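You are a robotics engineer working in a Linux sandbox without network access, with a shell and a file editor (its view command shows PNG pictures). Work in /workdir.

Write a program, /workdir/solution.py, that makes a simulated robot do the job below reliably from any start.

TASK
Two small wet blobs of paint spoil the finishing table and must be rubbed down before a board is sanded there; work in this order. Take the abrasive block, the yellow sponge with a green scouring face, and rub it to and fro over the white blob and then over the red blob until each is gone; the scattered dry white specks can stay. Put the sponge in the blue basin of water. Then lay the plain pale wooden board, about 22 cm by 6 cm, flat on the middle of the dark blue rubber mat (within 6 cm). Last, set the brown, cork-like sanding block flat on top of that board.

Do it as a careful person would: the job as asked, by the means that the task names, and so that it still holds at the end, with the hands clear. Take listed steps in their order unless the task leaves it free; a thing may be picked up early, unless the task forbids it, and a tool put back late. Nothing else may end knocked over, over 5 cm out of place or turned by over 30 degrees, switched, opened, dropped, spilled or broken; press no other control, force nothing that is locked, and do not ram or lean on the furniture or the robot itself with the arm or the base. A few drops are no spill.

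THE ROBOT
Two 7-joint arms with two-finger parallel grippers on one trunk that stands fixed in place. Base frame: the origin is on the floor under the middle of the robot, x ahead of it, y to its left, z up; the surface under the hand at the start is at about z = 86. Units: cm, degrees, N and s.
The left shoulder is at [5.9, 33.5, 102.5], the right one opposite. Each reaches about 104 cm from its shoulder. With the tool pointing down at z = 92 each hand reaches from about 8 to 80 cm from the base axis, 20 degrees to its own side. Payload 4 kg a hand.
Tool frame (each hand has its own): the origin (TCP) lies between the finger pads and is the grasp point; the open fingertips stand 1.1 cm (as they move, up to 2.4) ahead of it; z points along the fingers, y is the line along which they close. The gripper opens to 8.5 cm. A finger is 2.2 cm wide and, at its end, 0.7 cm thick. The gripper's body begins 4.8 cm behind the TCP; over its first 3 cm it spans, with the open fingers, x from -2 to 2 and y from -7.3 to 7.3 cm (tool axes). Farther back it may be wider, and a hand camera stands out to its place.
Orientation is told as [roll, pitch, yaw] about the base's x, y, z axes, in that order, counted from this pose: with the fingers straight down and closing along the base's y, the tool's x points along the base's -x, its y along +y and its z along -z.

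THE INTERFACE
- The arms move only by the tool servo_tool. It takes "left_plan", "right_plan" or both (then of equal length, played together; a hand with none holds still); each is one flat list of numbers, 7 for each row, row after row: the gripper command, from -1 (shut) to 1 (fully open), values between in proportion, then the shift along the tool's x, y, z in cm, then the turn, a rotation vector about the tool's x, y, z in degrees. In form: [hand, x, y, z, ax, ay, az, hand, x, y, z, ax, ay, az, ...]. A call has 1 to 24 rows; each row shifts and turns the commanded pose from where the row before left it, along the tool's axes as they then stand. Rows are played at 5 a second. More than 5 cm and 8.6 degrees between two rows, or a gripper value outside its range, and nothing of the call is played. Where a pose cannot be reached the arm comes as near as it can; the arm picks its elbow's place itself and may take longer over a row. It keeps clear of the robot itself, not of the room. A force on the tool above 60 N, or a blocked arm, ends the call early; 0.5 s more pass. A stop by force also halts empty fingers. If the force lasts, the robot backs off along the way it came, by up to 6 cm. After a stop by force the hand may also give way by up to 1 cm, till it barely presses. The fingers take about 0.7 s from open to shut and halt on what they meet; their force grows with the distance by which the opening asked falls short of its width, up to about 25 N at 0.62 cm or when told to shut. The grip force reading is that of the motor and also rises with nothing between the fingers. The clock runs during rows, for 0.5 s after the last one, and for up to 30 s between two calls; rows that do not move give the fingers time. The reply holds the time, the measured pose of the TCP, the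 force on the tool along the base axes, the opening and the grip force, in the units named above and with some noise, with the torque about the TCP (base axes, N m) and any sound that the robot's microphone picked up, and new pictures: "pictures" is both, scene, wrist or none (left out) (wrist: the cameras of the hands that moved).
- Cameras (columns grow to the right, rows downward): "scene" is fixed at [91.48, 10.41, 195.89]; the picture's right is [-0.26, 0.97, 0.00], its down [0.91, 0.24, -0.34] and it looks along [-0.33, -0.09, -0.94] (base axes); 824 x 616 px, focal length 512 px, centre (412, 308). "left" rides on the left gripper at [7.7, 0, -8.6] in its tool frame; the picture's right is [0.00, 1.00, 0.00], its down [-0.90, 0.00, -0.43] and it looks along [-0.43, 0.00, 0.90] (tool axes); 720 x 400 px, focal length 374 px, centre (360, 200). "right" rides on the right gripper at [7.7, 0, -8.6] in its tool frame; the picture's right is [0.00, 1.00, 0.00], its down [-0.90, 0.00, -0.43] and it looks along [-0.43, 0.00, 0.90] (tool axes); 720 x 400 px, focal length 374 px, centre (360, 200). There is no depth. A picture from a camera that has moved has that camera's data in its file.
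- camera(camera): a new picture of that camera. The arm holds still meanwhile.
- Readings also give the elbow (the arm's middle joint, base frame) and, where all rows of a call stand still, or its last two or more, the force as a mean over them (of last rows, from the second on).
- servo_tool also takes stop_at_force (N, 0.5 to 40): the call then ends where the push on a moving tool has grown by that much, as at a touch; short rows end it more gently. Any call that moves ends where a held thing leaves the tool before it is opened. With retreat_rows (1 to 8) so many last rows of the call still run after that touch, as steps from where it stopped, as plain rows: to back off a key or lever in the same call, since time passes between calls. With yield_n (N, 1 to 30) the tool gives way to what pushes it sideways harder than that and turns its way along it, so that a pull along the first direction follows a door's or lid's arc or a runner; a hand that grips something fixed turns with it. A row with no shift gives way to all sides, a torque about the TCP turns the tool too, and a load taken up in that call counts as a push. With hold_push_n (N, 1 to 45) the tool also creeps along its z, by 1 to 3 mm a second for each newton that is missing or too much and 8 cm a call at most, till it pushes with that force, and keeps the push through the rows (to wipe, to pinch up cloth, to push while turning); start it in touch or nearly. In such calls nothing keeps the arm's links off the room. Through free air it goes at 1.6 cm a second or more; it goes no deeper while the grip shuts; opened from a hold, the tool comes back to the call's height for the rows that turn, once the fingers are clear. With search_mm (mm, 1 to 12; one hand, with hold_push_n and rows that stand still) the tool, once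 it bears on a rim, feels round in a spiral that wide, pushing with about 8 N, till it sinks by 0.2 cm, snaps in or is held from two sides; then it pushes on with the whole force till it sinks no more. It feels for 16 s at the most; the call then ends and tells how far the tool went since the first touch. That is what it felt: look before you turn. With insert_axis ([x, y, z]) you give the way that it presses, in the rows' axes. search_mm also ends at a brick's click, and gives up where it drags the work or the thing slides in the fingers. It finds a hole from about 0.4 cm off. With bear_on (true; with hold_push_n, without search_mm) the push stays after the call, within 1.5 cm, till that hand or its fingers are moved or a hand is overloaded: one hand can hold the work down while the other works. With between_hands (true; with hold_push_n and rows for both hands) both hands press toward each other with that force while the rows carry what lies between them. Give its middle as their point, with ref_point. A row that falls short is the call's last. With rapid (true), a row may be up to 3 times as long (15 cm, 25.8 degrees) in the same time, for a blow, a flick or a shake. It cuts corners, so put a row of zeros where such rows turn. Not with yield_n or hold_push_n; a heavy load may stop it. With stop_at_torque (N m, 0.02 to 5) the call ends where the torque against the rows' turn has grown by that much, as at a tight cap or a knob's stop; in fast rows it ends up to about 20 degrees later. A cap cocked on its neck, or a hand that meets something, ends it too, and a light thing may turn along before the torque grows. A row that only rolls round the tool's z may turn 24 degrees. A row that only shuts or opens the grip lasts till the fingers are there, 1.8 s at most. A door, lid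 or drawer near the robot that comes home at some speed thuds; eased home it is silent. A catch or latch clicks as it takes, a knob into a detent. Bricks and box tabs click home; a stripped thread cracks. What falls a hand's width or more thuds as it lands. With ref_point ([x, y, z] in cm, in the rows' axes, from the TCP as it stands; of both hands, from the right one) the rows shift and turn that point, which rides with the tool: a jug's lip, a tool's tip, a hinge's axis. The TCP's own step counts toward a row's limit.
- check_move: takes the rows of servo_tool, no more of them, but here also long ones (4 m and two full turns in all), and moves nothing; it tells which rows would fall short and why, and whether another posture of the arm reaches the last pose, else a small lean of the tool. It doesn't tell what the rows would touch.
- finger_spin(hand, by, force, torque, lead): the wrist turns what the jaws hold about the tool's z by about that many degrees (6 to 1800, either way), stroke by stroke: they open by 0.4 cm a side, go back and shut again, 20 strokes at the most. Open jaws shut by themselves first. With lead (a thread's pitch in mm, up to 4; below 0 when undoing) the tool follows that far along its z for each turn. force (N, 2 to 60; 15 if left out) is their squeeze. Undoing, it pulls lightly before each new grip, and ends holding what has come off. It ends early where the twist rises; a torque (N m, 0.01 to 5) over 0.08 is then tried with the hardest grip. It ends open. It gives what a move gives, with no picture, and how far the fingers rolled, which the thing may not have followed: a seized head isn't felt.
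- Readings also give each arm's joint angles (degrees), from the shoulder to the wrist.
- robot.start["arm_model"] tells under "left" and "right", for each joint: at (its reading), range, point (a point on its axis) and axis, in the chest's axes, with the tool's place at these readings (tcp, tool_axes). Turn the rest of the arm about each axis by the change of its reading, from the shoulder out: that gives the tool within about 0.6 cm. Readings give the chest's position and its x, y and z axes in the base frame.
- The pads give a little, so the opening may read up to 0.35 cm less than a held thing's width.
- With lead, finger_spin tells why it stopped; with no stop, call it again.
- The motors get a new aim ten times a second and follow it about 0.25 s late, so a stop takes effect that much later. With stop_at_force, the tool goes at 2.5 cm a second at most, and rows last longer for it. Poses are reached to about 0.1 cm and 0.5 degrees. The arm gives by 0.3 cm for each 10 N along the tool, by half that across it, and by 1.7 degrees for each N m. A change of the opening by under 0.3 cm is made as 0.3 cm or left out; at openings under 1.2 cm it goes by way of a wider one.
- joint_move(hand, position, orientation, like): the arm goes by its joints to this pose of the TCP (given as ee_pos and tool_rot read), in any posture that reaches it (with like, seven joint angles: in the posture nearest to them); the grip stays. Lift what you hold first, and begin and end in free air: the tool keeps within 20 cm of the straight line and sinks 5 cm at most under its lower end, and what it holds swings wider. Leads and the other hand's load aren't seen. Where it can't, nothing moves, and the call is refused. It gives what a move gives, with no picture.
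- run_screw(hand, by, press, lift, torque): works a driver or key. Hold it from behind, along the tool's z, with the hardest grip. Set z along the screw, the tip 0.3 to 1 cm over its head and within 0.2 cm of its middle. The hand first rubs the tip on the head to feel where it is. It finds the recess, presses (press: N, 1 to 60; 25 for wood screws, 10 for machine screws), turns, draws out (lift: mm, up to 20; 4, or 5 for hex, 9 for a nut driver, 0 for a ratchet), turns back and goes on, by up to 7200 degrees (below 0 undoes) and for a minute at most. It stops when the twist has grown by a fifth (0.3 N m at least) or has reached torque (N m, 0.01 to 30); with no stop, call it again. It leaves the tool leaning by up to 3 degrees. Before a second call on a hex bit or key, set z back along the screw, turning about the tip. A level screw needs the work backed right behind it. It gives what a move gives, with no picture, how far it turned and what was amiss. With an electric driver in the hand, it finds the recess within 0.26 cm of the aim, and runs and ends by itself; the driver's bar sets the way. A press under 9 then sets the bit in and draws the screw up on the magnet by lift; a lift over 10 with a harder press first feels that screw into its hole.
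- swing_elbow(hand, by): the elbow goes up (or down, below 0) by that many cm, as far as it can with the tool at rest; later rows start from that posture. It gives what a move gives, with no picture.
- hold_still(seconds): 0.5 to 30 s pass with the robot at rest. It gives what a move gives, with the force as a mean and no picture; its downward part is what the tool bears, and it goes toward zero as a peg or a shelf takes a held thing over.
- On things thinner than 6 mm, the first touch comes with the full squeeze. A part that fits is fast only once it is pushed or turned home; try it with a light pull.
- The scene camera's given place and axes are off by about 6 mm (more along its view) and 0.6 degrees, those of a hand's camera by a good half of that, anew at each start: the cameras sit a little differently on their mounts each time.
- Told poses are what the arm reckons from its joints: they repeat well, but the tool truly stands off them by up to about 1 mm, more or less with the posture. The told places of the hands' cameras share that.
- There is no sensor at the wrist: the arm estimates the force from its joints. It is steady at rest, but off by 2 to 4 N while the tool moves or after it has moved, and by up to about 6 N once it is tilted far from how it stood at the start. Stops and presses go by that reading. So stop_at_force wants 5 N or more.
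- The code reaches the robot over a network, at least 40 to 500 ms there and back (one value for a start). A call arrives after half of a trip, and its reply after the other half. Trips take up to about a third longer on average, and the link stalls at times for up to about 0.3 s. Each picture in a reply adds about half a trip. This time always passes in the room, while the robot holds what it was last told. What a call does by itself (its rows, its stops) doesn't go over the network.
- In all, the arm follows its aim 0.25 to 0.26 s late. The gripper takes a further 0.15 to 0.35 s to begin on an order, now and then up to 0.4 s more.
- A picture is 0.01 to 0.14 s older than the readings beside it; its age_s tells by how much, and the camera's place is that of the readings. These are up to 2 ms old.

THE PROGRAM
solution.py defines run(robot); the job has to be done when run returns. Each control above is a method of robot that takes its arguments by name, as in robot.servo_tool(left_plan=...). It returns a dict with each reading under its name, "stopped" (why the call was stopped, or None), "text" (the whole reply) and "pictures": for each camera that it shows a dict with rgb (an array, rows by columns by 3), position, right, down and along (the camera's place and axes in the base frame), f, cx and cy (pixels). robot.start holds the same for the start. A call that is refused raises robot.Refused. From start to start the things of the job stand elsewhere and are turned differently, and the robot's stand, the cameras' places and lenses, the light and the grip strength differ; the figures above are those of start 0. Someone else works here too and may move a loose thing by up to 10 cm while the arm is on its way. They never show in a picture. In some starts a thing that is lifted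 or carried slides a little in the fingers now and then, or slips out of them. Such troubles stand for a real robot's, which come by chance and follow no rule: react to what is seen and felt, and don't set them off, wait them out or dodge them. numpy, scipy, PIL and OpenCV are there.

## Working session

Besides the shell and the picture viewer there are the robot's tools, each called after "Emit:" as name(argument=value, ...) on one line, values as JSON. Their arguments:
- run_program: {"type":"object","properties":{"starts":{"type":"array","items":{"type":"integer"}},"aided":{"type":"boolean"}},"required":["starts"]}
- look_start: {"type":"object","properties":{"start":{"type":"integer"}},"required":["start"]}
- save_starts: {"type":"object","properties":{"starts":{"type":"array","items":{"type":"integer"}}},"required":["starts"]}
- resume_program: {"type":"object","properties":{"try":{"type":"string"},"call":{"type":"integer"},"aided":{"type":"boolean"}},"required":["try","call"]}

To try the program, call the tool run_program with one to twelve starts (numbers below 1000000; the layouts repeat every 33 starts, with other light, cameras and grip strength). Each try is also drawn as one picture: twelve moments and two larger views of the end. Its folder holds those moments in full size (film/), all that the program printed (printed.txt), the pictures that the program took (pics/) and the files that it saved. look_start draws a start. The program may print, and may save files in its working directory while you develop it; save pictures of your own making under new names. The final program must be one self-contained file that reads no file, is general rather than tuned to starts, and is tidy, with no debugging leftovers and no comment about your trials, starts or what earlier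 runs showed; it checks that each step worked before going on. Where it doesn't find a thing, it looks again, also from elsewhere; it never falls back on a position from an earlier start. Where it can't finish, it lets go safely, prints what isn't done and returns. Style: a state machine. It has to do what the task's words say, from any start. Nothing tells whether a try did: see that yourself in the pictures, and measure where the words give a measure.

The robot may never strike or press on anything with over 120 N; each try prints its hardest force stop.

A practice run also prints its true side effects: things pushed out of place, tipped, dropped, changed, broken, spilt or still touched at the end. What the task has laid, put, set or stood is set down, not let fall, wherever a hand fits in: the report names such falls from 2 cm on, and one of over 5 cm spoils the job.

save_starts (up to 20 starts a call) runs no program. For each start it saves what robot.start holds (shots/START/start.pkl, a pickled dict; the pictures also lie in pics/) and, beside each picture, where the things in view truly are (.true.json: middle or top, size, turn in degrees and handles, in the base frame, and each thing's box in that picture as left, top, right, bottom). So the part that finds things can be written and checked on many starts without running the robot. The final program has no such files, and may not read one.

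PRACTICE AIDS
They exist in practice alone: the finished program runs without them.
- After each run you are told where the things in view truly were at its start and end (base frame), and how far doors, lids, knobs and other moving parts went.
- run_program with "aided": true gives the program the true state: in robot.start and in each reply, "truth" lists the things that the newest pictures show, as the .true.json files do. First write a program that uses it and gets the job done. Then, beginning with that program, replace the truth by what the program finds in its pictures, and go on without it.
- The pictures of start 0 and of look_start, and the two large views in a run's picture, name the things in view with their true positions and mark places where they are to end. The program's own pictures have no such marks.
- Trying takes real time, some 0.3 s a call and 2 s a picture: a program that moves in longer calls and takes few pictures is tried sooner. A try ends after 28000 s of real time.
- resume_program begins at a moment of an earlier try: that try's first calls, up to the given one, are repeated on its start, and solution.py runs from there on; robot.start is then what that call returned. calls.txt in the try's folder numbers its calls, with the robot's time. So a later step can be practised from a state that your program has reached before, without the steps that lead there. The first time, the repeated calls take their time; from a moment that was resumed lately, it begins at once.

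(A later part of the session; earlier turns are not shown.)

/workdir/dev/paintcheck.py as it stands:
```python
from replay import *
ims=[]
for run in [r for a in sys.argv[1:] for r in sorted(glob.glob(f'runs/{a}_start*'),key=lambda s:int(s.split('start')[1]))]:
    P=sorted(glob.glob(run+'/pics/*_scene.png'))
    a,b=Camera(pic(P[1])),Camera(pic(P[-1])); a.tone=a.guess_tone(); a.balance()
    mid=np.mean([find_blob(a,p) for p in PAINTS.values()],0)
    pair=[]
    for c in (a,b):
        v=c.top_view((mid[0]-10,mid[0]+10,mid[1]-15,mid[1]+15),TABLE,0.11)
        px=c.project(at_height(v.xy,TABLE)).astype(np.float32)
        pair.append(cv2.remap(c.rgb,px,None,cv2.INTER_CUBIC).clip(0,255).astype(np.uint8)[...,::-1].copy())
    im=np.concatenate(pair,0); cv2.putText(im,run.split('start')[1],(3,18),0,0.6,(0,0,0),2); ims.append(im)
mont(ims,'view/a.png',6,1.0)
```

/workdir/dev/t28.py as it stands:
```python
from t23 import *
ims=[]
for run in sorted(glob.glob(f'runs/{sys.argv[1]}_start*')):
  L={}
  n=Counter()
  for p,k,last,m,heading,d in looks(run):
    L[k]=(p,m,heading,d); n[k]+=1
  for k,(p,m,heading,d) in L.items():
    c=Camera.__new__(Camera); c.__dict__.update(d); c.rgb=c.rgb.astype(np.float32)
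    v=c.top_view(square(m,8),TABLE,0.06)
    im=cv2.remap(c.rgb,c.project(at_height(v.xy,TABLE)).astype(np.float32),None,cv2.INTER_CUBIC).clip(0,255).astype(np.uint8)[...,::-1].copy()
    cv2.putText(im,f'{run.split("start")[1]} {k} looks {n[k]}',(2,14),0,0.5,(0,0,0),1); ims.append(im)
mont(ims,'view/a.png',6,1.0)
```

View /workdir/view/close037.png

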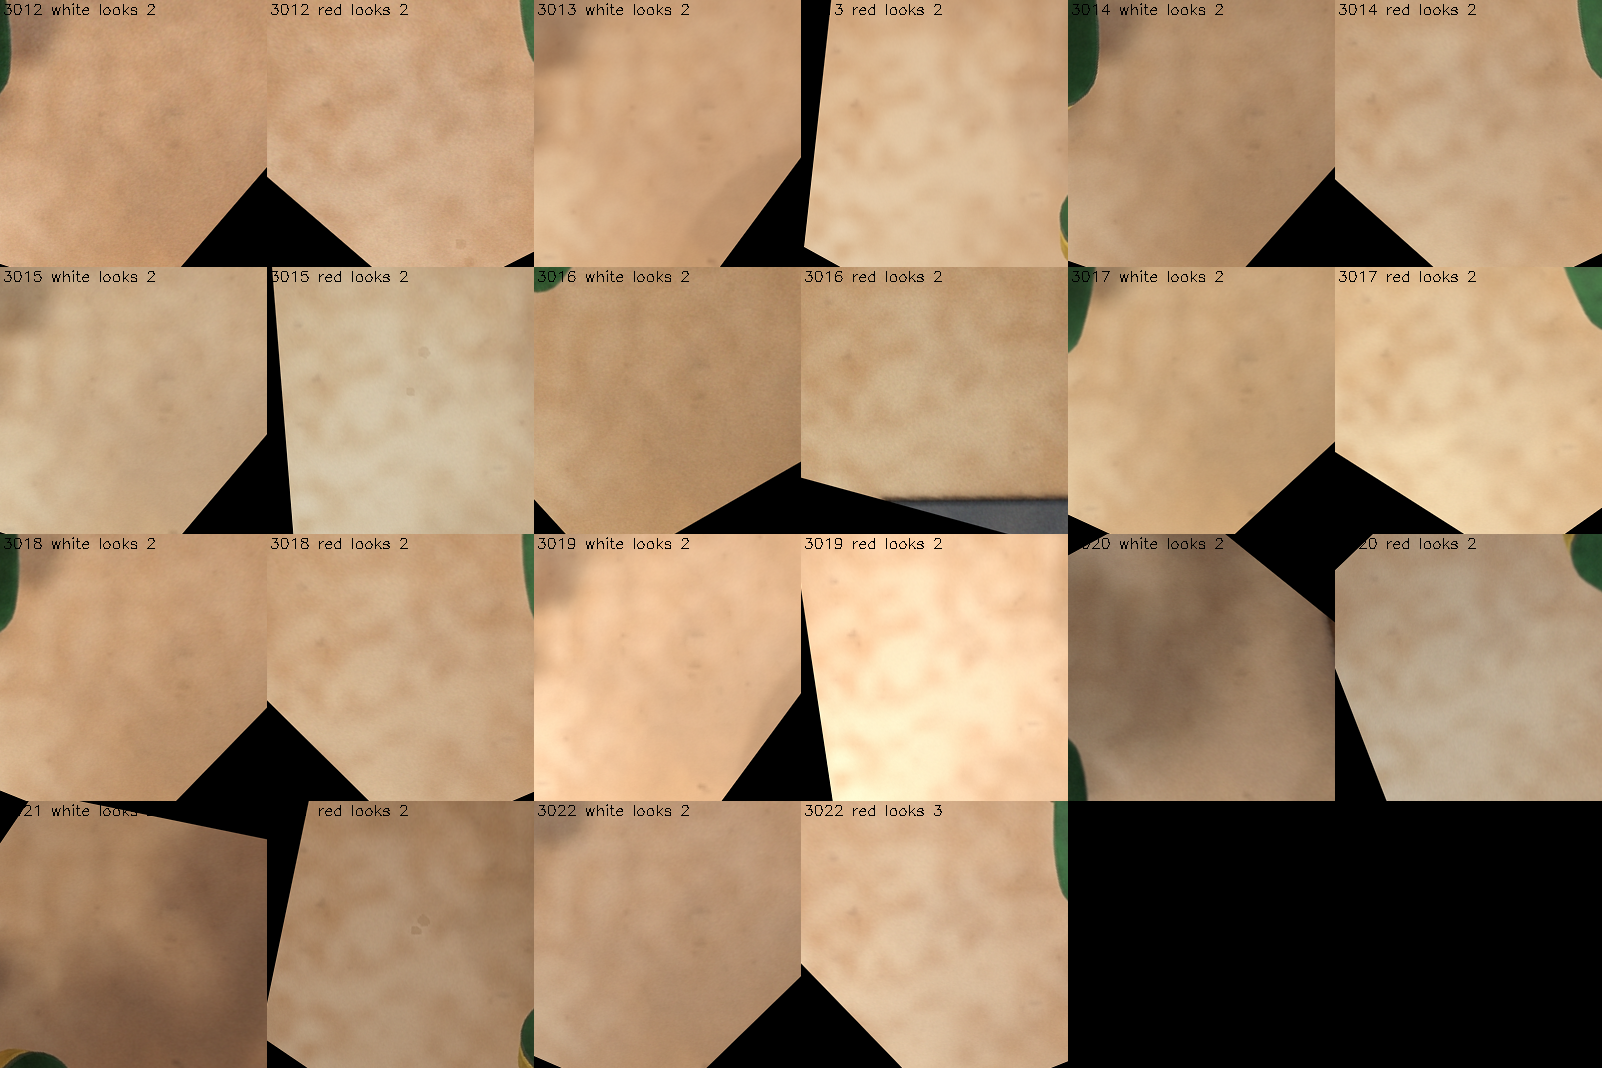

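View /workdir/view/paint037.png

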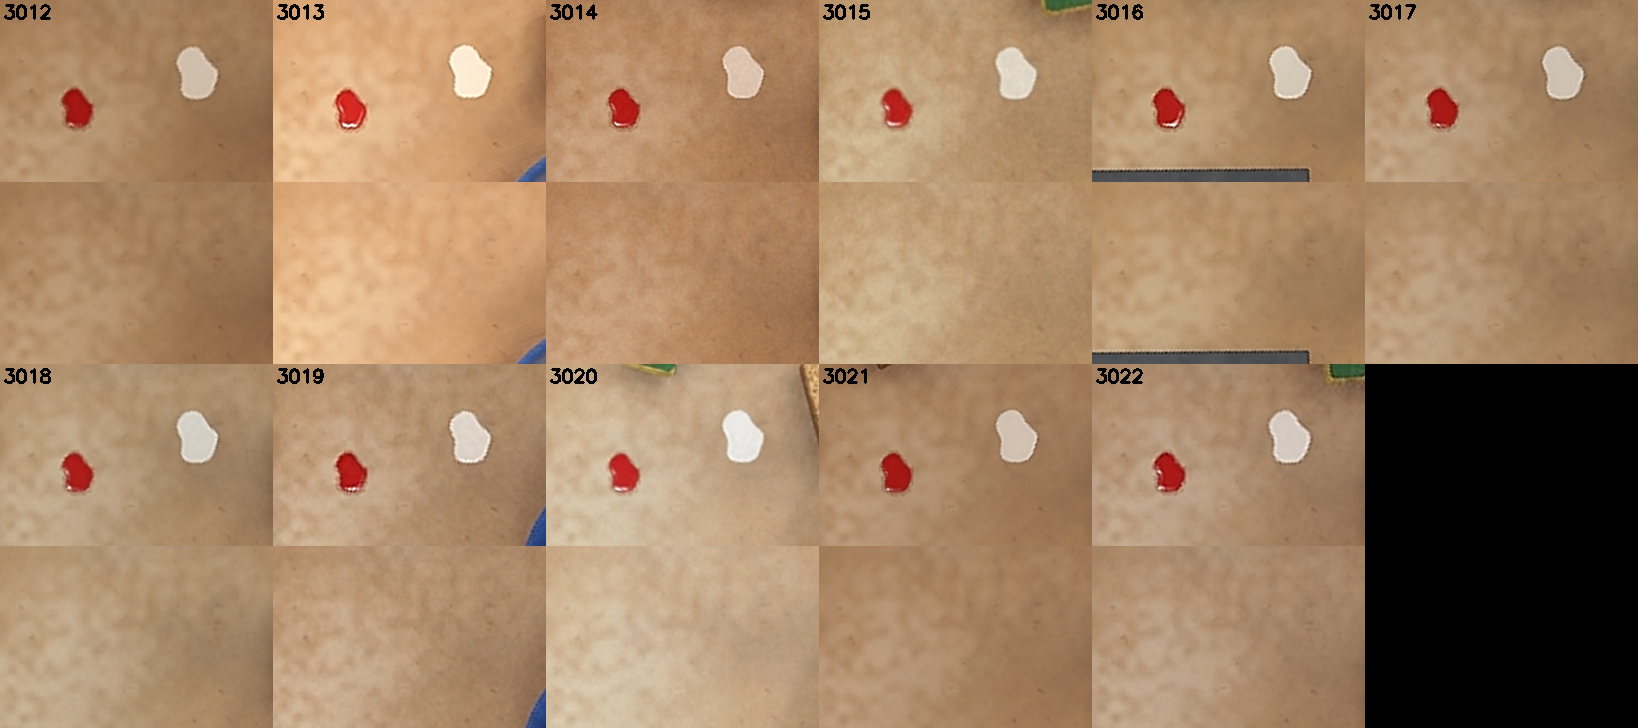

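View /workdir/runs/037_start3017/film.png

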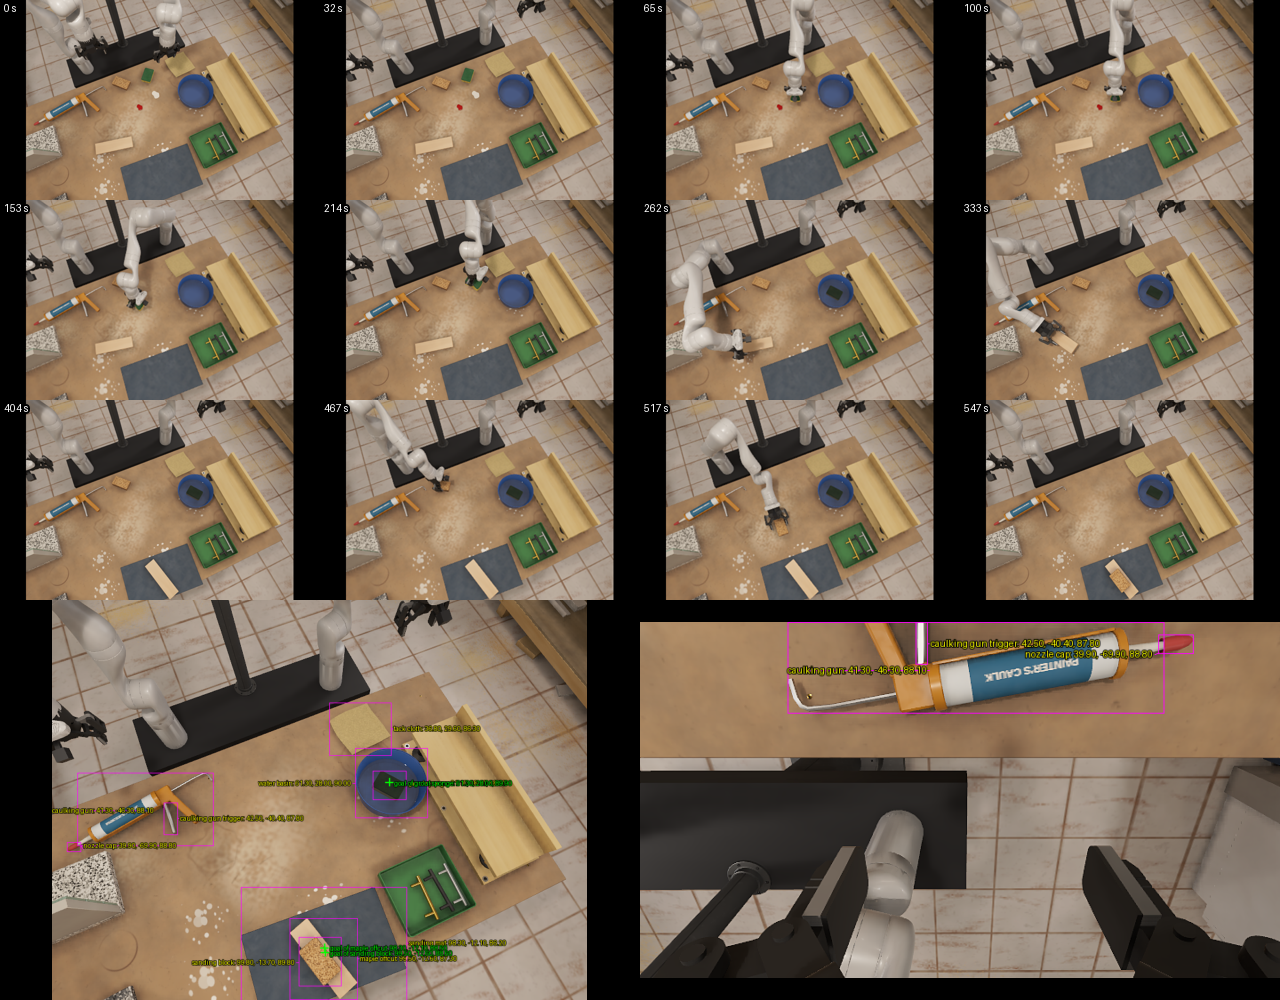

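Emit:
run_program(starts=[3023,3024,3025,3026,3027,3028,3029,3030,3031,3032])

```text
start 3023: the program ran to its end; ended at 352 s after 142 calls; force stops 0; side effects: none; picture: runs/038_start3023/film.png
truly, at the start (base frame, cm): grout sponge middle [32.9, 11.3, 87.6]; water basin middle [55.6, 26.5, 90.0], turned 113.0 degrees; maple offcut middle [52.0, -22.0, 86.9], turned -180.0 degrees; sanding mat middle [90.9, -14.1, 86.2], turned 106.0 degrees; sanding block middle [35.2, -13.1, 87.5], turned 98.0 degrees; caulking gun trigger middle [37.5, -40.4, 87.8], turned to -0.0 degrees (shut 0.0, open 20.0); tack cloth middle [31.8, 29.7, 86.3], its own corners [[39.0, 38.6, 86.4], [23.3, 36.9, 86.3], [24.8, 21.2, 86.3], [40.4, 22.9, 86.4]], 100% lying open; caulking gun middle [36.3, -46.2, 88.1], turned 10.0 degrees
truly, at the end (base frame, cm): grout sponge middle [55.1, 27.0, 88.0]; water basin middle [55.6, 26.5, 90.0], turned 113.0 degrees; maple offcut middle [91.0, -14.6, 87.3], turned -150.0 degrees; sanding mat middle [90.9, -14.1, 86.2], turned 106.0 degrees; sanding block middle [91.2, -14.8, 89.8], turned 30.0 degrees; caulking gun middle [36.3, -46.2, 88.1], turned 10.0 degrees; caulking gun trigger middle [37.5, -40.4, 87.8], turned to -0.0 degrees (shut 0.0, open 20.0); tack cloth middle [31.8, 29.7, 86.3], its own corners [[39.0, 38.6, 86.4], [23.3, 36.9, 86.3], [24.8, 21.2, 86.3], [40.4, 22.9, 86.4]], 100% lying open; nozzle cap middle [34.9, -69.9, 88.8], turned 10.0 degrees
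truly, parts that move: caulking gun trigger turns from 0 (shut) to 20 (open) degrees: -0 at the start, -0 to -0 on the way, -0 at the end; plinth frame turns from -1 (shut) to 1 (open) degrees: -1 at the start, -1 to -1 on the way, -1 at the end
0 s: find_blobs
28 s: take_sponge
58 s: rub_white
136 s: rub_red
214 s: dunk_sponge
232 s: check_sponge
237 s: take_board
272 s: lay_board
286 s: check_board
298 s: take_block
330 s: set_block
347 s: check_block
The job is done.

start 3024: the program ran to its end; ended at 375 s after 141 calls; force stops 0; side effects: none; picture: runs/038_start3024/film.png
truly, at the start (base frame, cm): grout sponge middle [43.8, -15.6, 87.6]; water basin middle [62.3, 20.0, 90.0], turned 169.0 degrees; maple offcut middle [57.0, -27.0, 86.9], turned 180.0 degrees; sanding mat middle [84.3, -7.2, 86.2], turned -1.0 degrees; sanding block middle [30.9, -13.6, 87.5], turned -56.0 degrees; tack cloth middle [36.8, 24.6, 86.3], its own corners [[44.0, 33.5, 86.4], [28.4, 31.8, 86.3], [29.8, 16.2, 86.3], [45.4, 17.9, 86.4]], 100% lying open; caulking gun trigger middle [42.5, -45.4, 87.8], turned to -0.0 degrees (shut 0.0, open 20.0)
truly, at the end (base frame, cm): grout sponge middle [62.0, 20.7, 88.0]; water basin middle [62.3, 20.0, 90.0], turned 169.0 degrees; maple offcut middle [84.0, -6.5, 87.3], turned -150.0 degrees; sanding mat middle [84.3, -7.2, 86.2], turned -1.0 degrees; sanding block middle [84.3, -6.0, 89.8], turned -150.0 degrees; caulking gun middle [41.3, -51.3, 88.1], turned 10.0 degrees; caulking gun trigger middle [42.5, -45.4, 87.8], turned to -0.0 degrees (shut 0.0, open 20.0); tack cloth middle [36.8, 24.6, 86.3], its own corners [[44.0, 33.5, 86.4], [28.4, 31.8, 86.3], [29.8, 16.2, 86.3], [45.4, 17.9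, 86.4]], 100% lying open
truly, parts that move: caulking gun trigger turns from 0 (shut) to 20 (open) degrees: -0 at the start, -0 to -0 on the way, -0 at the end; plinth frame turns from -1 (shut) to 1 (open) degrees: -1 at the start, -1 to -1 on the way, -1 at the end
0 s: find_blobs
28 s: take_sponge
66 s: rub_white
151 s: rub_red
233 s: dunk_sponge
255 s: check_sponge
260 s: take_board
296 s: lay_board
311 s: check_board
316 s: take_block
350 s: set_block
369 s: check_block
The job is done.

start 3025: the program ran to its end; ended at 401 s after 140 calls; force stops 0; side effects: none; picture: runs/038_start3025/film.png
truly, at the start (base frame, cm): grout sponge middle [26.0, 11.2, 87.6]; water basin middle [62.3, 24.8, 90.0], turned -78.0 degrees; maple offcut middle [52.0, -22.0, 86.9], turned 180.0 degrees; sanding mat middle [81.7, -23.2, 86.2], turned 101.0 degrees; sanding block middle [25.4, -13.5, 87.5], turned 45.0 degrees; caulking gun trigger middle [37.5, -40.4, 87.8], turned to -0.0 degrees (shut 0.0, open 20.0); caulking gun middle [36.3, -46.3, 88.1], turned 10.0 degrees; tack cloth middle [31.8, 29.6, 86.3], its own corners [[39.0, 38.6, 86.4], [23.4, 36.9, 86.3], [24.8, 21.2, 86.3], [40.4, 22.9, 86.4]], 100% lying open
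truly, at the end (base frame, cm): grout sponge middle [62.2, 25.1, 88.0]; water basin middle [62.3, 24.8, 90.0], turned -78.0 degrees; maple offcut middle [82.1, -23.6, 87.3], turned 135.0 degrees; sanding mat middle [81.7, -23.2, 86.2], turned 101.0 degrees; sanding block middle [82.6, -23.5, 89.8], turned 135.0 degrees; caulking gun middle [36.3, -46.3, 88.1], turned 10.0 degrees; caulking gun trigger middle [37.5, -40.4, 87.8], turned to -0.0 degrees (shut 0.0, open 20.0); tack cloth middle [31.8, 29.6, 86.3], its own corners [[39.0, 38.6, 86.4], [23.4, 36.9, 86.3], [24.8, 21.2, 86.3], [40.4, 22.9, 86.4]], 100% lying open; nozzle cap middle [34.9, -69.9, 88.8], turned 10.0 degrees
truly, parts that move: caulking gun trigger turns from 0 (shut) to 20 (open) degrees: -0 at the start, -0 to -0 on the way, -0 at the end; plinth frame turns from -1 (shut) to 1 (open) degrees: -1 at the start, -1 to -1 on the way, -1 at the end
0 s: find_blobs
29 s: take_sponge
66 s: rub_white
154 s: rub_red
243 s: dunk_sponge
265 s: check_sponge
271 s: take_board
309 s: lay_board
325 s: check_board
333 s: take_block
370 s: set_block
394 s: check_block
The job is done.

start 3026: the program ran to its end; ended at 377 s after 148 calls; force stops 0; side effects: none; picture: runs/038_start3026/film.png
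truly, at the start (base frame, cm): grout sponge middle [25.8, 13.8, 87.6]; water basin middle [54.3, 30.9, 90.0], turned 77.0 degrees; maple offcut middle [52.0, -17.0, 86.9], turned 180.0 degrees; sanding mat middle [80.6, -9.2, 86.2], turned 100.0 degrees; sanding block middle [26.3, 0.9, 87.5], turned -69.0 degrees; tack cloth middle [31.8, 34.6, 86.3], its own corners [[39.0, 43.6, 86.4], [23.4, 41.9, 86.3], [24.8, 26.2, 86.3], [40.4, 27.9, 86.4]], 100% lying open; caulking gun trigger middle [37.5, -35.4, 87.8], turned to -0.0 degrees (shut 0.0, open 20.0); caulking gun middle [36.3, -41.3, 88.1], turned 10.0 degrees
truly, at the end (base frame, cm): grout sponge middle [54.1, 31.0, 88.0]; water basin middle [54.3, 30.9, 90.0], turned 77.0 degrees; maple offcut middle [80.2, -8.7, 87.3], turned -165.0 degrees; sanding mat middle [80.6, -9.2, 86.2], turned 100.0 degrees; sanding block middle [80.7, -9.2, 89.8], turned -166.0 degrees; caulking gun middle [36.3, -41.3, 88.1], turned 10.0 degrees; caulking gun trigger middle [37.5, -35.4, 87.8], turned to -0.0 degrees (shut 0.0, open 20.0); tack cloth middle [31.8, 34.6, 86.3], its own corners [[39.0, 43.6, 86.4], [23.4, 41.9, 86.3], [24.8, 26.2, 86.3], [40.4, 27.9, 86.4]], 100% lying open; nozzle cap middle [34.9, -64.9, 88.8], turned 10.0 degrees
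truly, parts that move: caulking gun trigger turns from 0 (shut) to 20 (open) degrees: -0 at the start, -0 to -0 on the way, -0 at the end; plinth frame turns from -1 (shut) to 1 (open) degrees: -1 at the start, -1 to -1 on the way, -1 at the end
0 s: find_blobs
28 s: take_sponge
60 s: rub_white
138 s: rub_red
212 s: dunk_sponge
230 s: check_sponge
235 s: take_board
  trouble: the board is not to be seen where it was
260 s: take_board
299 s: lay_board
312 s: check_board
321 s: take_block
353 s: set_block
372 s: check_block
The job is done.

start 3027: the program ran to its end; ended at 363 s after 138 calls; force stops 0; side effects: none; picture: runs/038_start3027/film.png
truly, at the start (base frame, cm): grout sponge middle [30.0, 5.1, 87.6]; water basin middle [63.2, 23.3, 90.0], turned -121.0 degrees; maple offcut middle [69.7, -8.3, 86.9], turned 84.0 degrees; sanding mat middle [96.1, -22.6, 86.2], turned 81.0 degrees; sanding block middle [35.5, -11.0, 87.5], turned -81.0 degrees; tack cloth middle [36.8, 24.6, 86.3], its own corners [[44.0, 33.5, 86.4], [28.4, 31.8, 86.3], [29.8, 16.2, 86.3], [45.4, 17.9, 86.4]], 100% lying open; caulking gun trigger middle [42.5, -45.4, 87.8], turned to -0.0 degrees (shut 0.0, open 20.0)
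truly, at the end (base frame, cm): grout sponge middle [62.7, 22.9, 88.0]; water basin middle [63.2, 23.3, 90.0], turned -121.0 degrees; maple offcut middle [96.5, -23.0, 87.3], turned 24.0 degrees; sanding mat middle [96.1, -22.6, 86.2], turned 81.0 degrees; sanding block middle [96.3, -22.8, 89.8], turned -156.0 degrees; caulking gun middle [41.3, -51.3, 88.1], turned 10.0 degrees; caulking gun trigger middle [42.5, -45.4, 87.8], turned to -0.0 degrees (shut 0.0, open 20.0); tack cloth middle [36.8, 24.6, 86.3], its own corners [[44.0, 33.5, 86.4], [28.4, 31.8, 86.3], [29.8, 16.2, 86.3], [45.4, 17.9, 86.4]], 100% lying open
truly, parts that move: caulking gun trigger turns from 0 (shut) to 20 (open) degrees: -0 at the start, -0 to -0 on the way, -0 at the end; plinth frame turns from -1 (shut) to 1 (open) degrees: -1 at the start, -1 to -1 on the way, -1 at the end
0 s: find_blobs
28 s: take_sponge
62 s: rub_white
140 s: rub_red
220 s: dunk_sponge
242 s: check_sponge
249 s: take_board
286 s: lay_board
301 s: check_board
306 s: take_block
339 s: set_block
358 s: check_block
The job is done.

start 3028: the program ran to its end; ended at 439 s after 168 calls; force stops 0; side effects: none; picture: runs/038_start3028/film.png
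truly, at the start (base frame, cm): grout sponge middle [29.4, 10.3, 87.6]; water basin middle [62.1, 33.9, 90.0], turned -29.0 degrees; maple offcut middle [67.4, -26.1, 86.9], turned -81.0 degrees; sanding mat middle [92.2, -17.2, 86.2], turned 94.0 degrees; sanding block middle [33.8, -2.7, 87.5], turned 15.0 degrees; caulking gun trigger middle [42.5, -35.4, 87.8], turned to -0.0 degrees (shut 0.0, open 20.0); tack cloth middle [36.8, 34.6, 86.3], its own corners [[44.0, 43.5, 86.4], [28.4, 41.8, 86.3], [29.8, 26.2, 86.3], [45.4, 27.9, 86.4]], 100% lying open; caulking gun middle [41.3, -41.3, 88.1], turned 10.0 degrees
truly, at the end (base frame, cm): grout sponge middle [61.9, 34.0, 88.0]; water basin middle [62.1, 33.9, 90.0], turned -29.0 degrees; maple offcut middle [92.5, -17.7, 87.3], turned -6.0 degrees; sanding mat middle [92.2, -17.2, 86.2], turned 94.0 degrees; sanding block middle [93.2, -17.5, 89.8], turned -7.0 degrees; caulking gun middle [41.3, -41.3, 88.1], turned 10.0 degrees; caulking gun trigger middle [42.5, -35.4, 87.8], turned to -0.0 degrees (shut 0.0, open 20.0); tack cloth middle [36.8, 34.6, 86.3], its own corners [[44.0, 43.5, 86.4], [28.4, 41.8, 86.3], [29.8, 26.2, 86.3], [45.4, 27.9, 86.4]], 100% lying open; nozzle cap middle [39.9, -64.9, 88.8], turned 10.0 degrees
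truly, parts that move: caulking gun trigger turns from 0 (shut) to 20 (open) degrees: -0 at the start, -0 to -0 on the way, -0 at the end; plinth frame turns from -1 (shut) to 1 (open) degrees: -1 at the start, -1 to -1 on the way, -1 at the end; spray bottle trigger turns from 0 (shut) to 20 (open) degrees: -0 at the start, -0 to -0 on the way, -0 at the end
0 s: find_blobs
25 s: take_sponge
56 s: rub_white
135 s: rub_red
213 s: dunk_sponge
231 s: check_sponge
236 s: take_board
  trouble: the board has been moved
270 s: take_board
317 s: lay_board
330 s: check_board
336 s: take_block
367 s: stop_over
380 s: check_board
386 s: take_block
417 s: set_block
433 s: check_block
The job is done.

start 3029: the program ran to its end; ended at 397 s after 159 calls; force stops 0; side effects: none; picture: runs/038_start3029/film.png
truly, at the start (base frame, cm): grout sponge middle [34.4, 7.7, 87.6]; water basin middle [62.9, 28.9, 90.0], turned -41.0 degrees; maple offcut middle [57.0, -22.0, 86.9], turned 180.0 degrees; sanding mat middle [88.9, -19.5, 86.2], turned 83.0 degrees; sanding block middle [35.5, -7.5, 87.5], turned 98.0 degrees; tack cloth middle [36.8, 29.6, 86.3], its own corners [[44.0, 38.5, 86.4], [28.4, 36.8, 86.3], [29.8, 21.2, 86.3], [45.4, 22.9, 86.4]], 100% lying open; caulking gun trigger middle [42.5, -40.4, 87.8], turned to -0.0 degrees (shut 0.0, open 20.0); caulking gun middle [41.3, -46.3, 88.1], turned 10.0 degrees
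truly, at the end (base frame, cm): grout sponge middle [63.0, 29.2, 88.0]; water basin middle [62.9, 28.9, 90.0], turned -41.0 degrees; maple offcut middle [89.1, -19.8, 87.3], turned -163.0 degrees; sanding mat middle [88.9, -19.5, 86.2], turned 83.0 degrees; sanding block middle [89.7, -19.7, 89.8], turned 17.0 degrees; caulking gun middle [41.3, -46.3, 88.1], turned 10.0 degrees; caulking gun trigger middle [42.5, -40.4, 87.8], turned to -0.0 degrees (shut 0.0, open 20.0); tack cloth middle [36.8, 29.6, 86.3], its own corners [[44.0, 38.5, 86.4], [28.4, 36.8, 86.3], [29.8, 21.2, 86.3], [45.4, 22.9, 86.4]], 100% lying open; nozzle cap middle [39.9, -69.9, 88.8], turned 10.0 degrees
truly, parts that move: caulking gun trigger turns from 0 (shut) to 20 (open) degrees: -0 at the start, -0 to -0 on the way, -0 at the end; plinth frame turns from -1 (shut) to 1 (open) degrees: -1 at the start, -1 to -1 on the way, -1 at the end
0 s: find_blobs
26 s: take_sponge
57 s: rub_white
131 s: rub_red
206 s: dunk_sponge
224 s: check_sponge
230 s: take_board
  trouble: the board has been moved
254 s: take_board
290 s: lay_board
302 s: check_board
307 s: take_block
  trouble: the sanding block has left the hand
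340 s: take_block
375 s: set_block
392 s: check_block
The job is done.

start 3030: the program ran to its end; ended at 360 s after 137 calls; force stops 0; side effects: none; picture: runs/038_start3030/film.png
truly, at the start (base frame, cm): grout sponge middle [41.7, -9.6, 87.6]; water basin middle [58.0, 27.2, 90.0], turned 177.0 degrees; maple offcut middle [59.8, -29.8, 86.9], turned -98.0 degrees; sanding mat middle [86.8, -17.9, 86.2], turned -81.0 degrees; sanding block middle [29.8, -3.1, 87.5], turned 111.0 degrees; caulking gun trigger middle [42.5, -40.4, 87.8], turned to -0.0 degrees (shut 0.0, open 20.0); caulking gun middle [41.3, -46.3, 88.1], turned 10.0 degrees; tack cloth middle [36.8, 29.6, 86.3], its own corners [[44.0, 38.5, 86.4], [28.4, 36.8, 86.3], [29.8, 21.2, 86.3], [45.4, 22.9, 86.4]], 100% lying open
truly, at the end (base frame, cm): grout sponge middle [55.8, 27.9, 88.0]; water basin middle [58.0, 27.2, 90.0], turned 177.0 degrees; maple offcut middle [87.3, -17.6, 87.3], turned -144.0 degrees; sanding mat middle [86.8, -17.9, 86.2], turned -81.0 degrees; sanding block middle [87.1, -17.1, 89.8], turned 37.0 degrees; caulking gun middle [41.3, -46.3, 88.1], turned 10.0 degrees; caulking gun trigger middle [42.5, -40.4, 87.8], turned to -0.0 degrees (shut 0.0, open 20.0); tack cloth middle [36.8, 29.6, 86.3], its own corners [[44.0, 38.5, 86.4], [28.4, 36.8, 86.3], [29.8, 21.2, 86.3], [45.4, 22.9, 86.4]], 100% lying open; nozzle cap middle [39.9, -69.9, 88.8], turned 10.0 degrees
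truly, parts that move: caulking gun trigger turns from 0 (shut) to 20 (open) degrees: -0 at the start, -0 to -0 on the way, -0 at the end; plinth frame turns from -1 (shut) to 1 (open) degrees: -1 at the start, -1 to -1 on the way, -1 at the end
0 s: find_blobs
28 s: take_sponge
63 s: rub_white
142 s: rub_red
223 s: dunk_sponge
243 s: check_sponge
247 s: take_board
284 s: lay_board
298 s: check_board
303 s: take_block
336 s: set_block
355 s: check_block
The job is done.

start 3031: the program ran to its end; ended at 385 s after 156 calls; force stops 0; side effects: none; picture: runs/038_start3031/film.png
truly, at the start (base frame, cm): grout sponge middle [82.5, -20.6, 87.6]; water basin middle [64.2, -33.5, 90.0], turned -4.0 degrees; maple offcut middle [73.0, 17.0, 86.9], turned 0.0 degrees; sanding mat middle [38.2, 23.5, 86.2], turned 176.0 degrees; sanding block middle [90.9, -2.8, 87.5], turned -169.0 degrees; pull tray middle [35.0, -28.0, 88.0], turned 0.0 degrees; short brass bar pull middle [32.8, -26.5, 86.9], turned -3.0 degrees; short black bar pull middle [32.9, -31.4, 86.9], turned 1.0 degrees; short nickel bar pull middle [32.8, -36.0, 86.9], turned -1.0 degrees; leveling leg screw middle [35.0, -51.0, 91.1], turned to -360.0 degrees (shut -432.0, open 432.0); plinth frame middle [55.0, -57.0, 95.9], turned to -1.0 degrees (shut -1.0, open 1.0)
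truly, at the end (base frame, cm): grout sponge middle [64.3, -33.5, 88.0]; water basin middle [64.2, -33.5, 90.0], turned -4.0 degrees; maple offcut middle [37.5, 22.7, 87.3], turned -119.0 degrees; sanding mat middle [38.2, 23.5, 86.2], turned 176.0 degrees; sanding block middle [37.4, 23.0, 89.8], turned -119.0 degrees; spray bottle middle [30.0, 50.0, 99.5], turned 0.0 degrees; short nickel bar pull middle [32.8, -36.0, 86.9], turned -1.0 degrees; plinth frame middle [55.0, -57.0, 95.9], turned to -1.0 degrees (shut -1.0, open 1.0); short black bar pull middle [32.9, -31.4, 86.9], turned 1.0 degrees; pull tray middle [35.0, -28.0, 88.0], turned 0.0 degrees; short brass bar pull middle [32.8, -26.5, 86.9], turned -3.0 degrees; white countertop sample middle [28.6, 63.5, 87.0], turned 3.0 degrees; black countertop sample middle [40.1, 63.6, 87.0], turned 3.0 degrees; cedar shim middle [33.1, 71.7, 86.4], turned 0.0 degrees
truly, parts that move: leveling leg screw turns from -432 (shut) to 432 (open) degrees: -360 at the start, -360 to -360 on the way, -360 at the end; plinth frame turns from -1 (shut) to 1 (open) degrees: -1 at the start, -1 to -1 on the way, -1 at the end; caulking gun trigger turns from 0 (shut) to 20 (open) degrees: -0 at the start, -0 to -0 on the way, -0 at the end
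0 s: find_blobs
28 s: take_sponge
60 s: rub_white
129 s: rub_red
210 s: dunk_sponge
230 s: check_sponge
236 s: take_board
  trouble: the board has been moved
264 s: take_board
304 s: lay_board
320 s: check_board
327 s: take_block
359 s: set_block
378 s: check_block
The job is done.

start 3032: the program ran to its end; ended at 398 s after 167 calls; force stops 0; side effects: none; picture: runs/038_start3032/film.png
truly, at the start (base frame, cm): grout sponge middle [32.8, 2.4, 87.6]; water basin middle [60.5, 22.1, 90.0], turned 115.0 degrees; maple offcut middle [52.0, -27.0, 86.9], turned 180.0 degrees; sanding mat middle [85.2, -19.5, 86.2], turned -93.0 degrees; sanding block middle [29.2, -7.4, 87.5], turned -4.0 degrees; tack cloth middle [31.8, 24.6, 86.3], its own corners [[39.0, 33.6, 86.4], [23.4, 31.9, 86.3], [24.8, 16.2, 86.3], [40.4, 17.9, 86.4]], 100% lying open; plinth frame middle [70.1, 46.9, 95.9], turned to -1.0 degrees (shut -1.0, open 1.0); caulking gun trigger middle [37.5, -45.4, 87.8], turned to -0.0 degrees (shut 0.0, open 20.0)
truly, at the end (base frame, cm): grout sponge middle [59.3, 22.6, 88.0]; water basin middle [60.5, 22.1, 90.0], turned 115.0 degrees; maple offcut middle [85.6, -19.8, 87.3], turned 165.0 degrees; sanding mat middle [85.2, -19.5, 86.2], turned -93.0 degrees; sanding block middle [85.7, -20.1, 89.8], turned -14.0 degrees; caulking gun middle [36.3, -51.3, 88.1], turned 10.0 degrees; caulking gun trigger middle [37.5, -45.4, 87.8], turned to -0.0 degrees (shut 0.0, open 20.0); tack cloth middle [31.8, 24.6, 86.3], its own corners [[39.0, 33.6, 86.4], [23.4, 31.9, 86.3], [24.8, 16.2, 86.3], [40.4, 17.9, 86.4]], 100% lying open; nozzle cap middle [34.9, -74.9, 88.8], turned 10.0 degrees
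truly, parts that move: plinth frame turns from -1 (shut) to 1 (open) degrees: -1 at the start, -1 to -1 on the way, -1 at the end; caulking gun trigger turns from 0 (shut) to 20 (open) degrees: -0 at the start, -0 to -0 on the way, -0 at the end; spray bottle trigger turns from 0 (shut) to 20 (open) degrees: -0 at the start, -0 to -0 on the way, -0 at the end
0 s: find_blobs
27 s: take_sponge
58 s: rub_white
140 s: rub_red
221 s: dunk_sponge
239 s: check_sponge
244 s: take_board
278 s: lay_board
291 s: check_board
297 s: take_block
328 s: stop_over
340 s: check_board
346 s: take_block
377 s: set_block
393 s: check_block
The job is done.
```

```bash
cd /workdir && python3 dev/t28.py 038 && cp view/a.png view/close038.png && python3 dev/paintcheck.py 038 && cp view/a.png view/paint038.png; md5sum solution.py runs/036_start3000/solution.py runs/038_start3032/solution.py; grep -H "trouble" runs/03[5-8]_start*/printed.txt; grep -nE "open\(|imread|imwrite|pickle|truth|np\.load|np\.save" solution.py; grep -n "#" solution.py | head -40; grep -n "print(" solution.py
```

```text
c34140f758476f2bf349a85180a294e3  solution.py
c34140f758476f2bf349a85180a294e3  runs/036_start3000/solution.py
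c34140f758476f2bf349a85180a294e3  runs/038_start3032/solution.py
runs/035_start1023/printed.txt:  trouble: the sanding block has left the hand
runs/035_start1026/printed.txt:  trouble: the sanding block has left the hand
runs/036_start3005/printed.txt:  trouble: the board has left the hand
runs/036_start3009/printed.txt:  trouble: the sanding block has left the hand
runs/037_start3016/printed.txt:  trouble: the sanding block has been moved
runs/037_start3017/printed.txt:  trouble: the board has left the hand
runs/037_start3017/printed.txt:  trouble: the sanding block has left the hand
runs/037_start3018/printed.txt:  trouble: the sanding block has left the hand
runs/038_start3026/printed.txt:  trouble: the board is not to be seen where it was
runs/038_start3028/printed.txt:  trouble: the board has been moved
runs/038_start3029/printed.txt:  trouble: the board has been moved
runs/038_start3029/printed.txt:  trouble: the sanding block has left the hand
runs/038_start3031/printed.txt:  trouble: the board has been moved
63:# ---------------------------------------------------------------- seeing
129:        # Warm colours clip in red first; what is cut off there is judged from the lack of blue.
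163:# Each look gives two images: how much a point is like the thing, and a measure that drops
164:# by about one across the thing's outline.
212:# `sure` is the quality of fit from which a find counts wherever it lies.
471:# ---------------------------------------------------------------- planning
758:# ---------------------------------------------------------------- moving
951:# ---------------------------------------------------------------- the job
964:# Ends of the strokes, along and across the sponge: a middle lane and one on either side.
1051:    # ---- finding things
1148:    # ---- planning
1252:    # ---- taking and setting down
1374:    # ---- rubbing
1453:    # ---- states
1010:                print(f"{self.body.reading['t']:.0f} s: {state.__name__}")
1015:                    print(f"  trouble: {trouble}")
1020:            print("Not done: " + "; ".join(left) if left else "The job is done.")
1037:            print(f"  trouble: {trouble}")
1049:                print(f"  trouble: {trouble}")
1369:            print(f"  trouble: {trouble}")
```

View /workdir/view/close038.png

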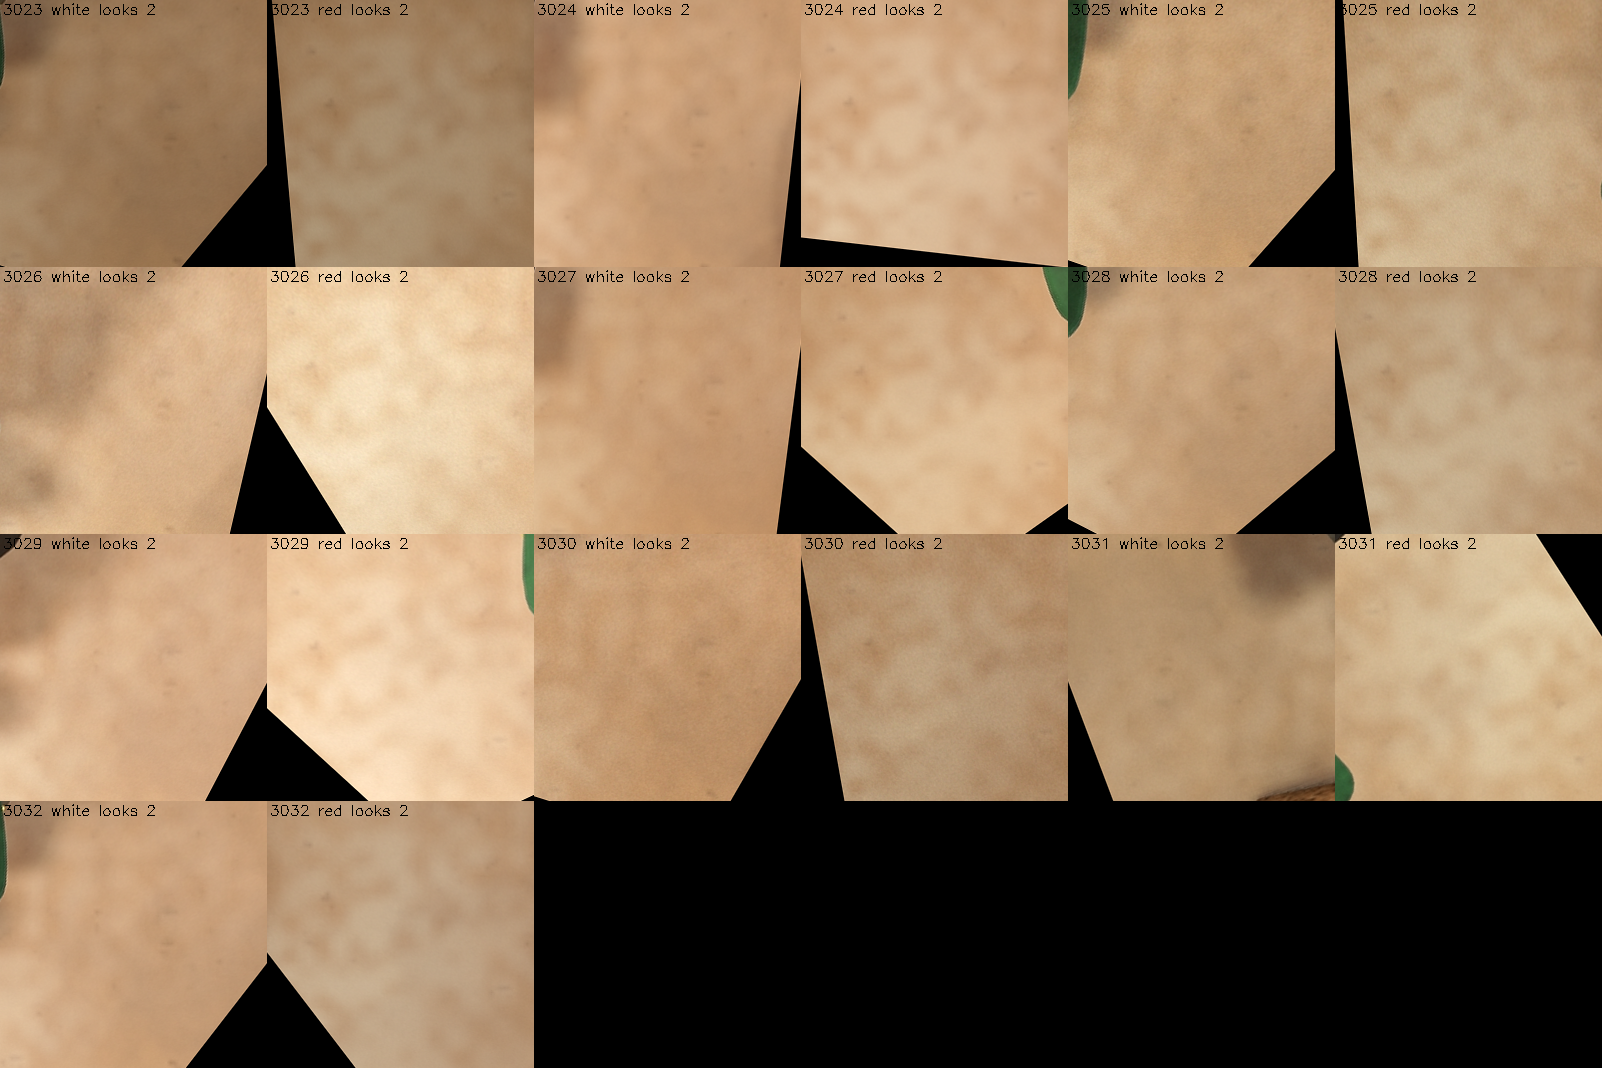

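View /workdir/view/paint038.png

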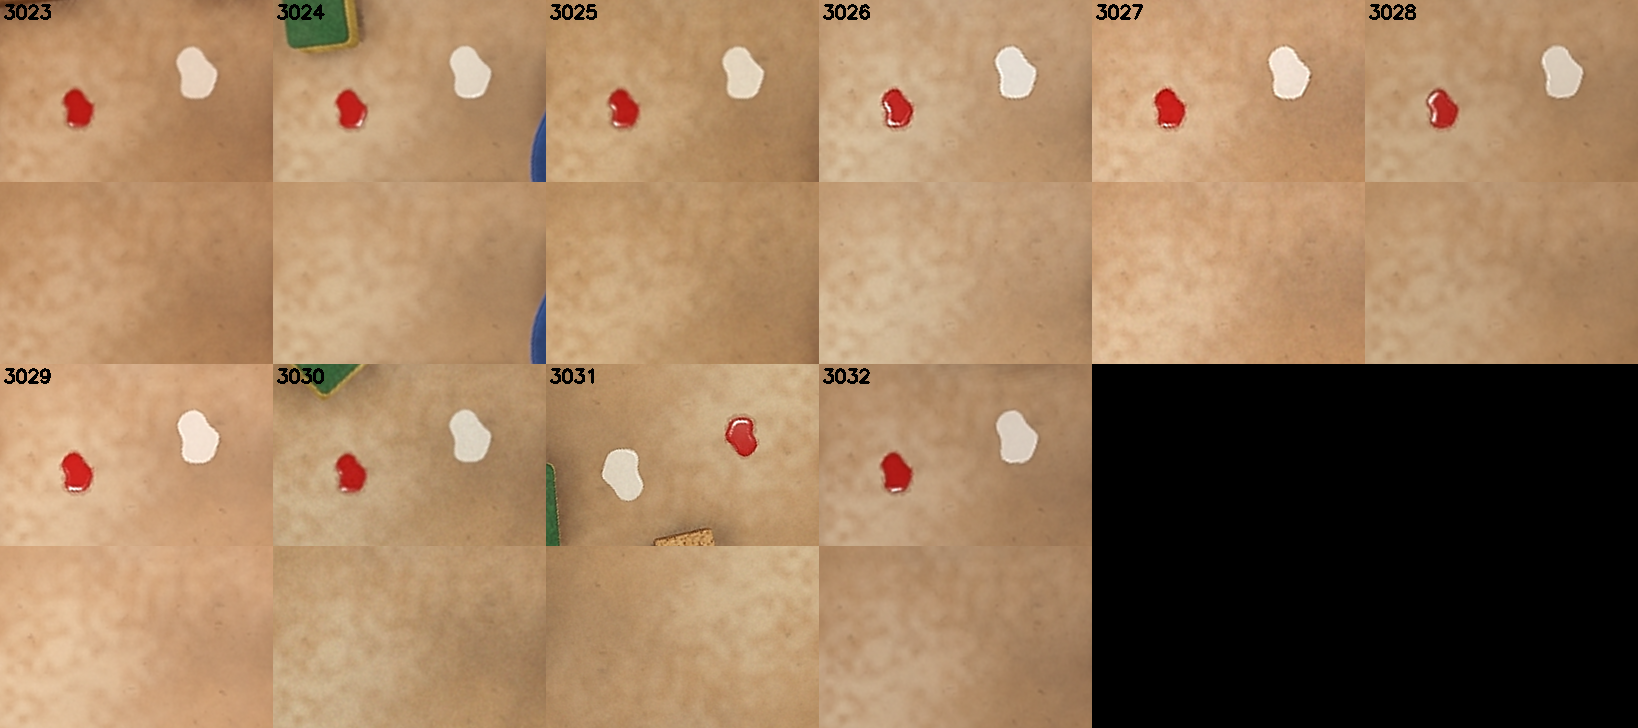

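View /workdir/runs/038_start3026/film.png

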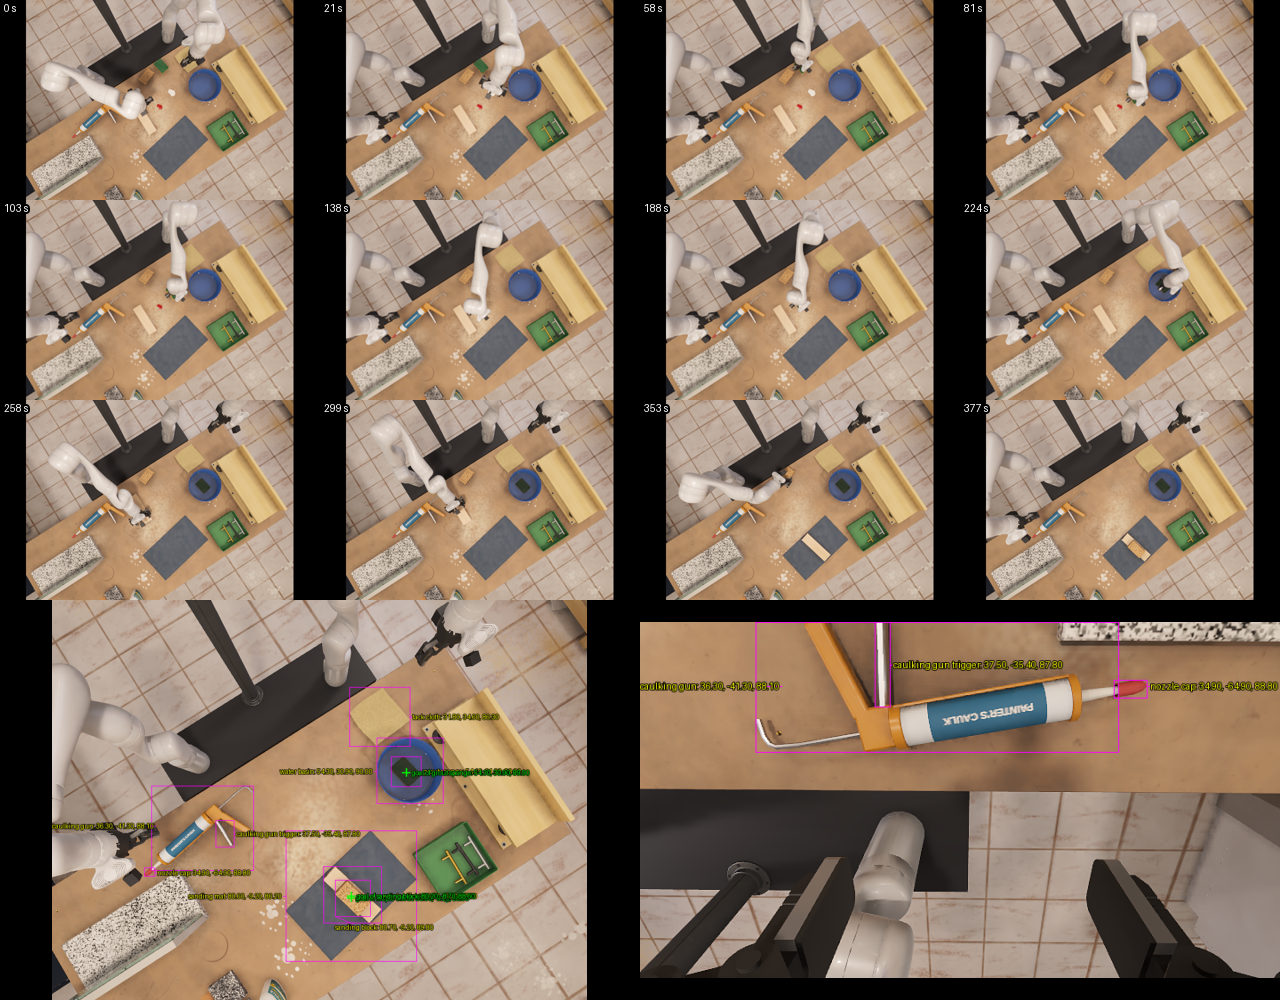

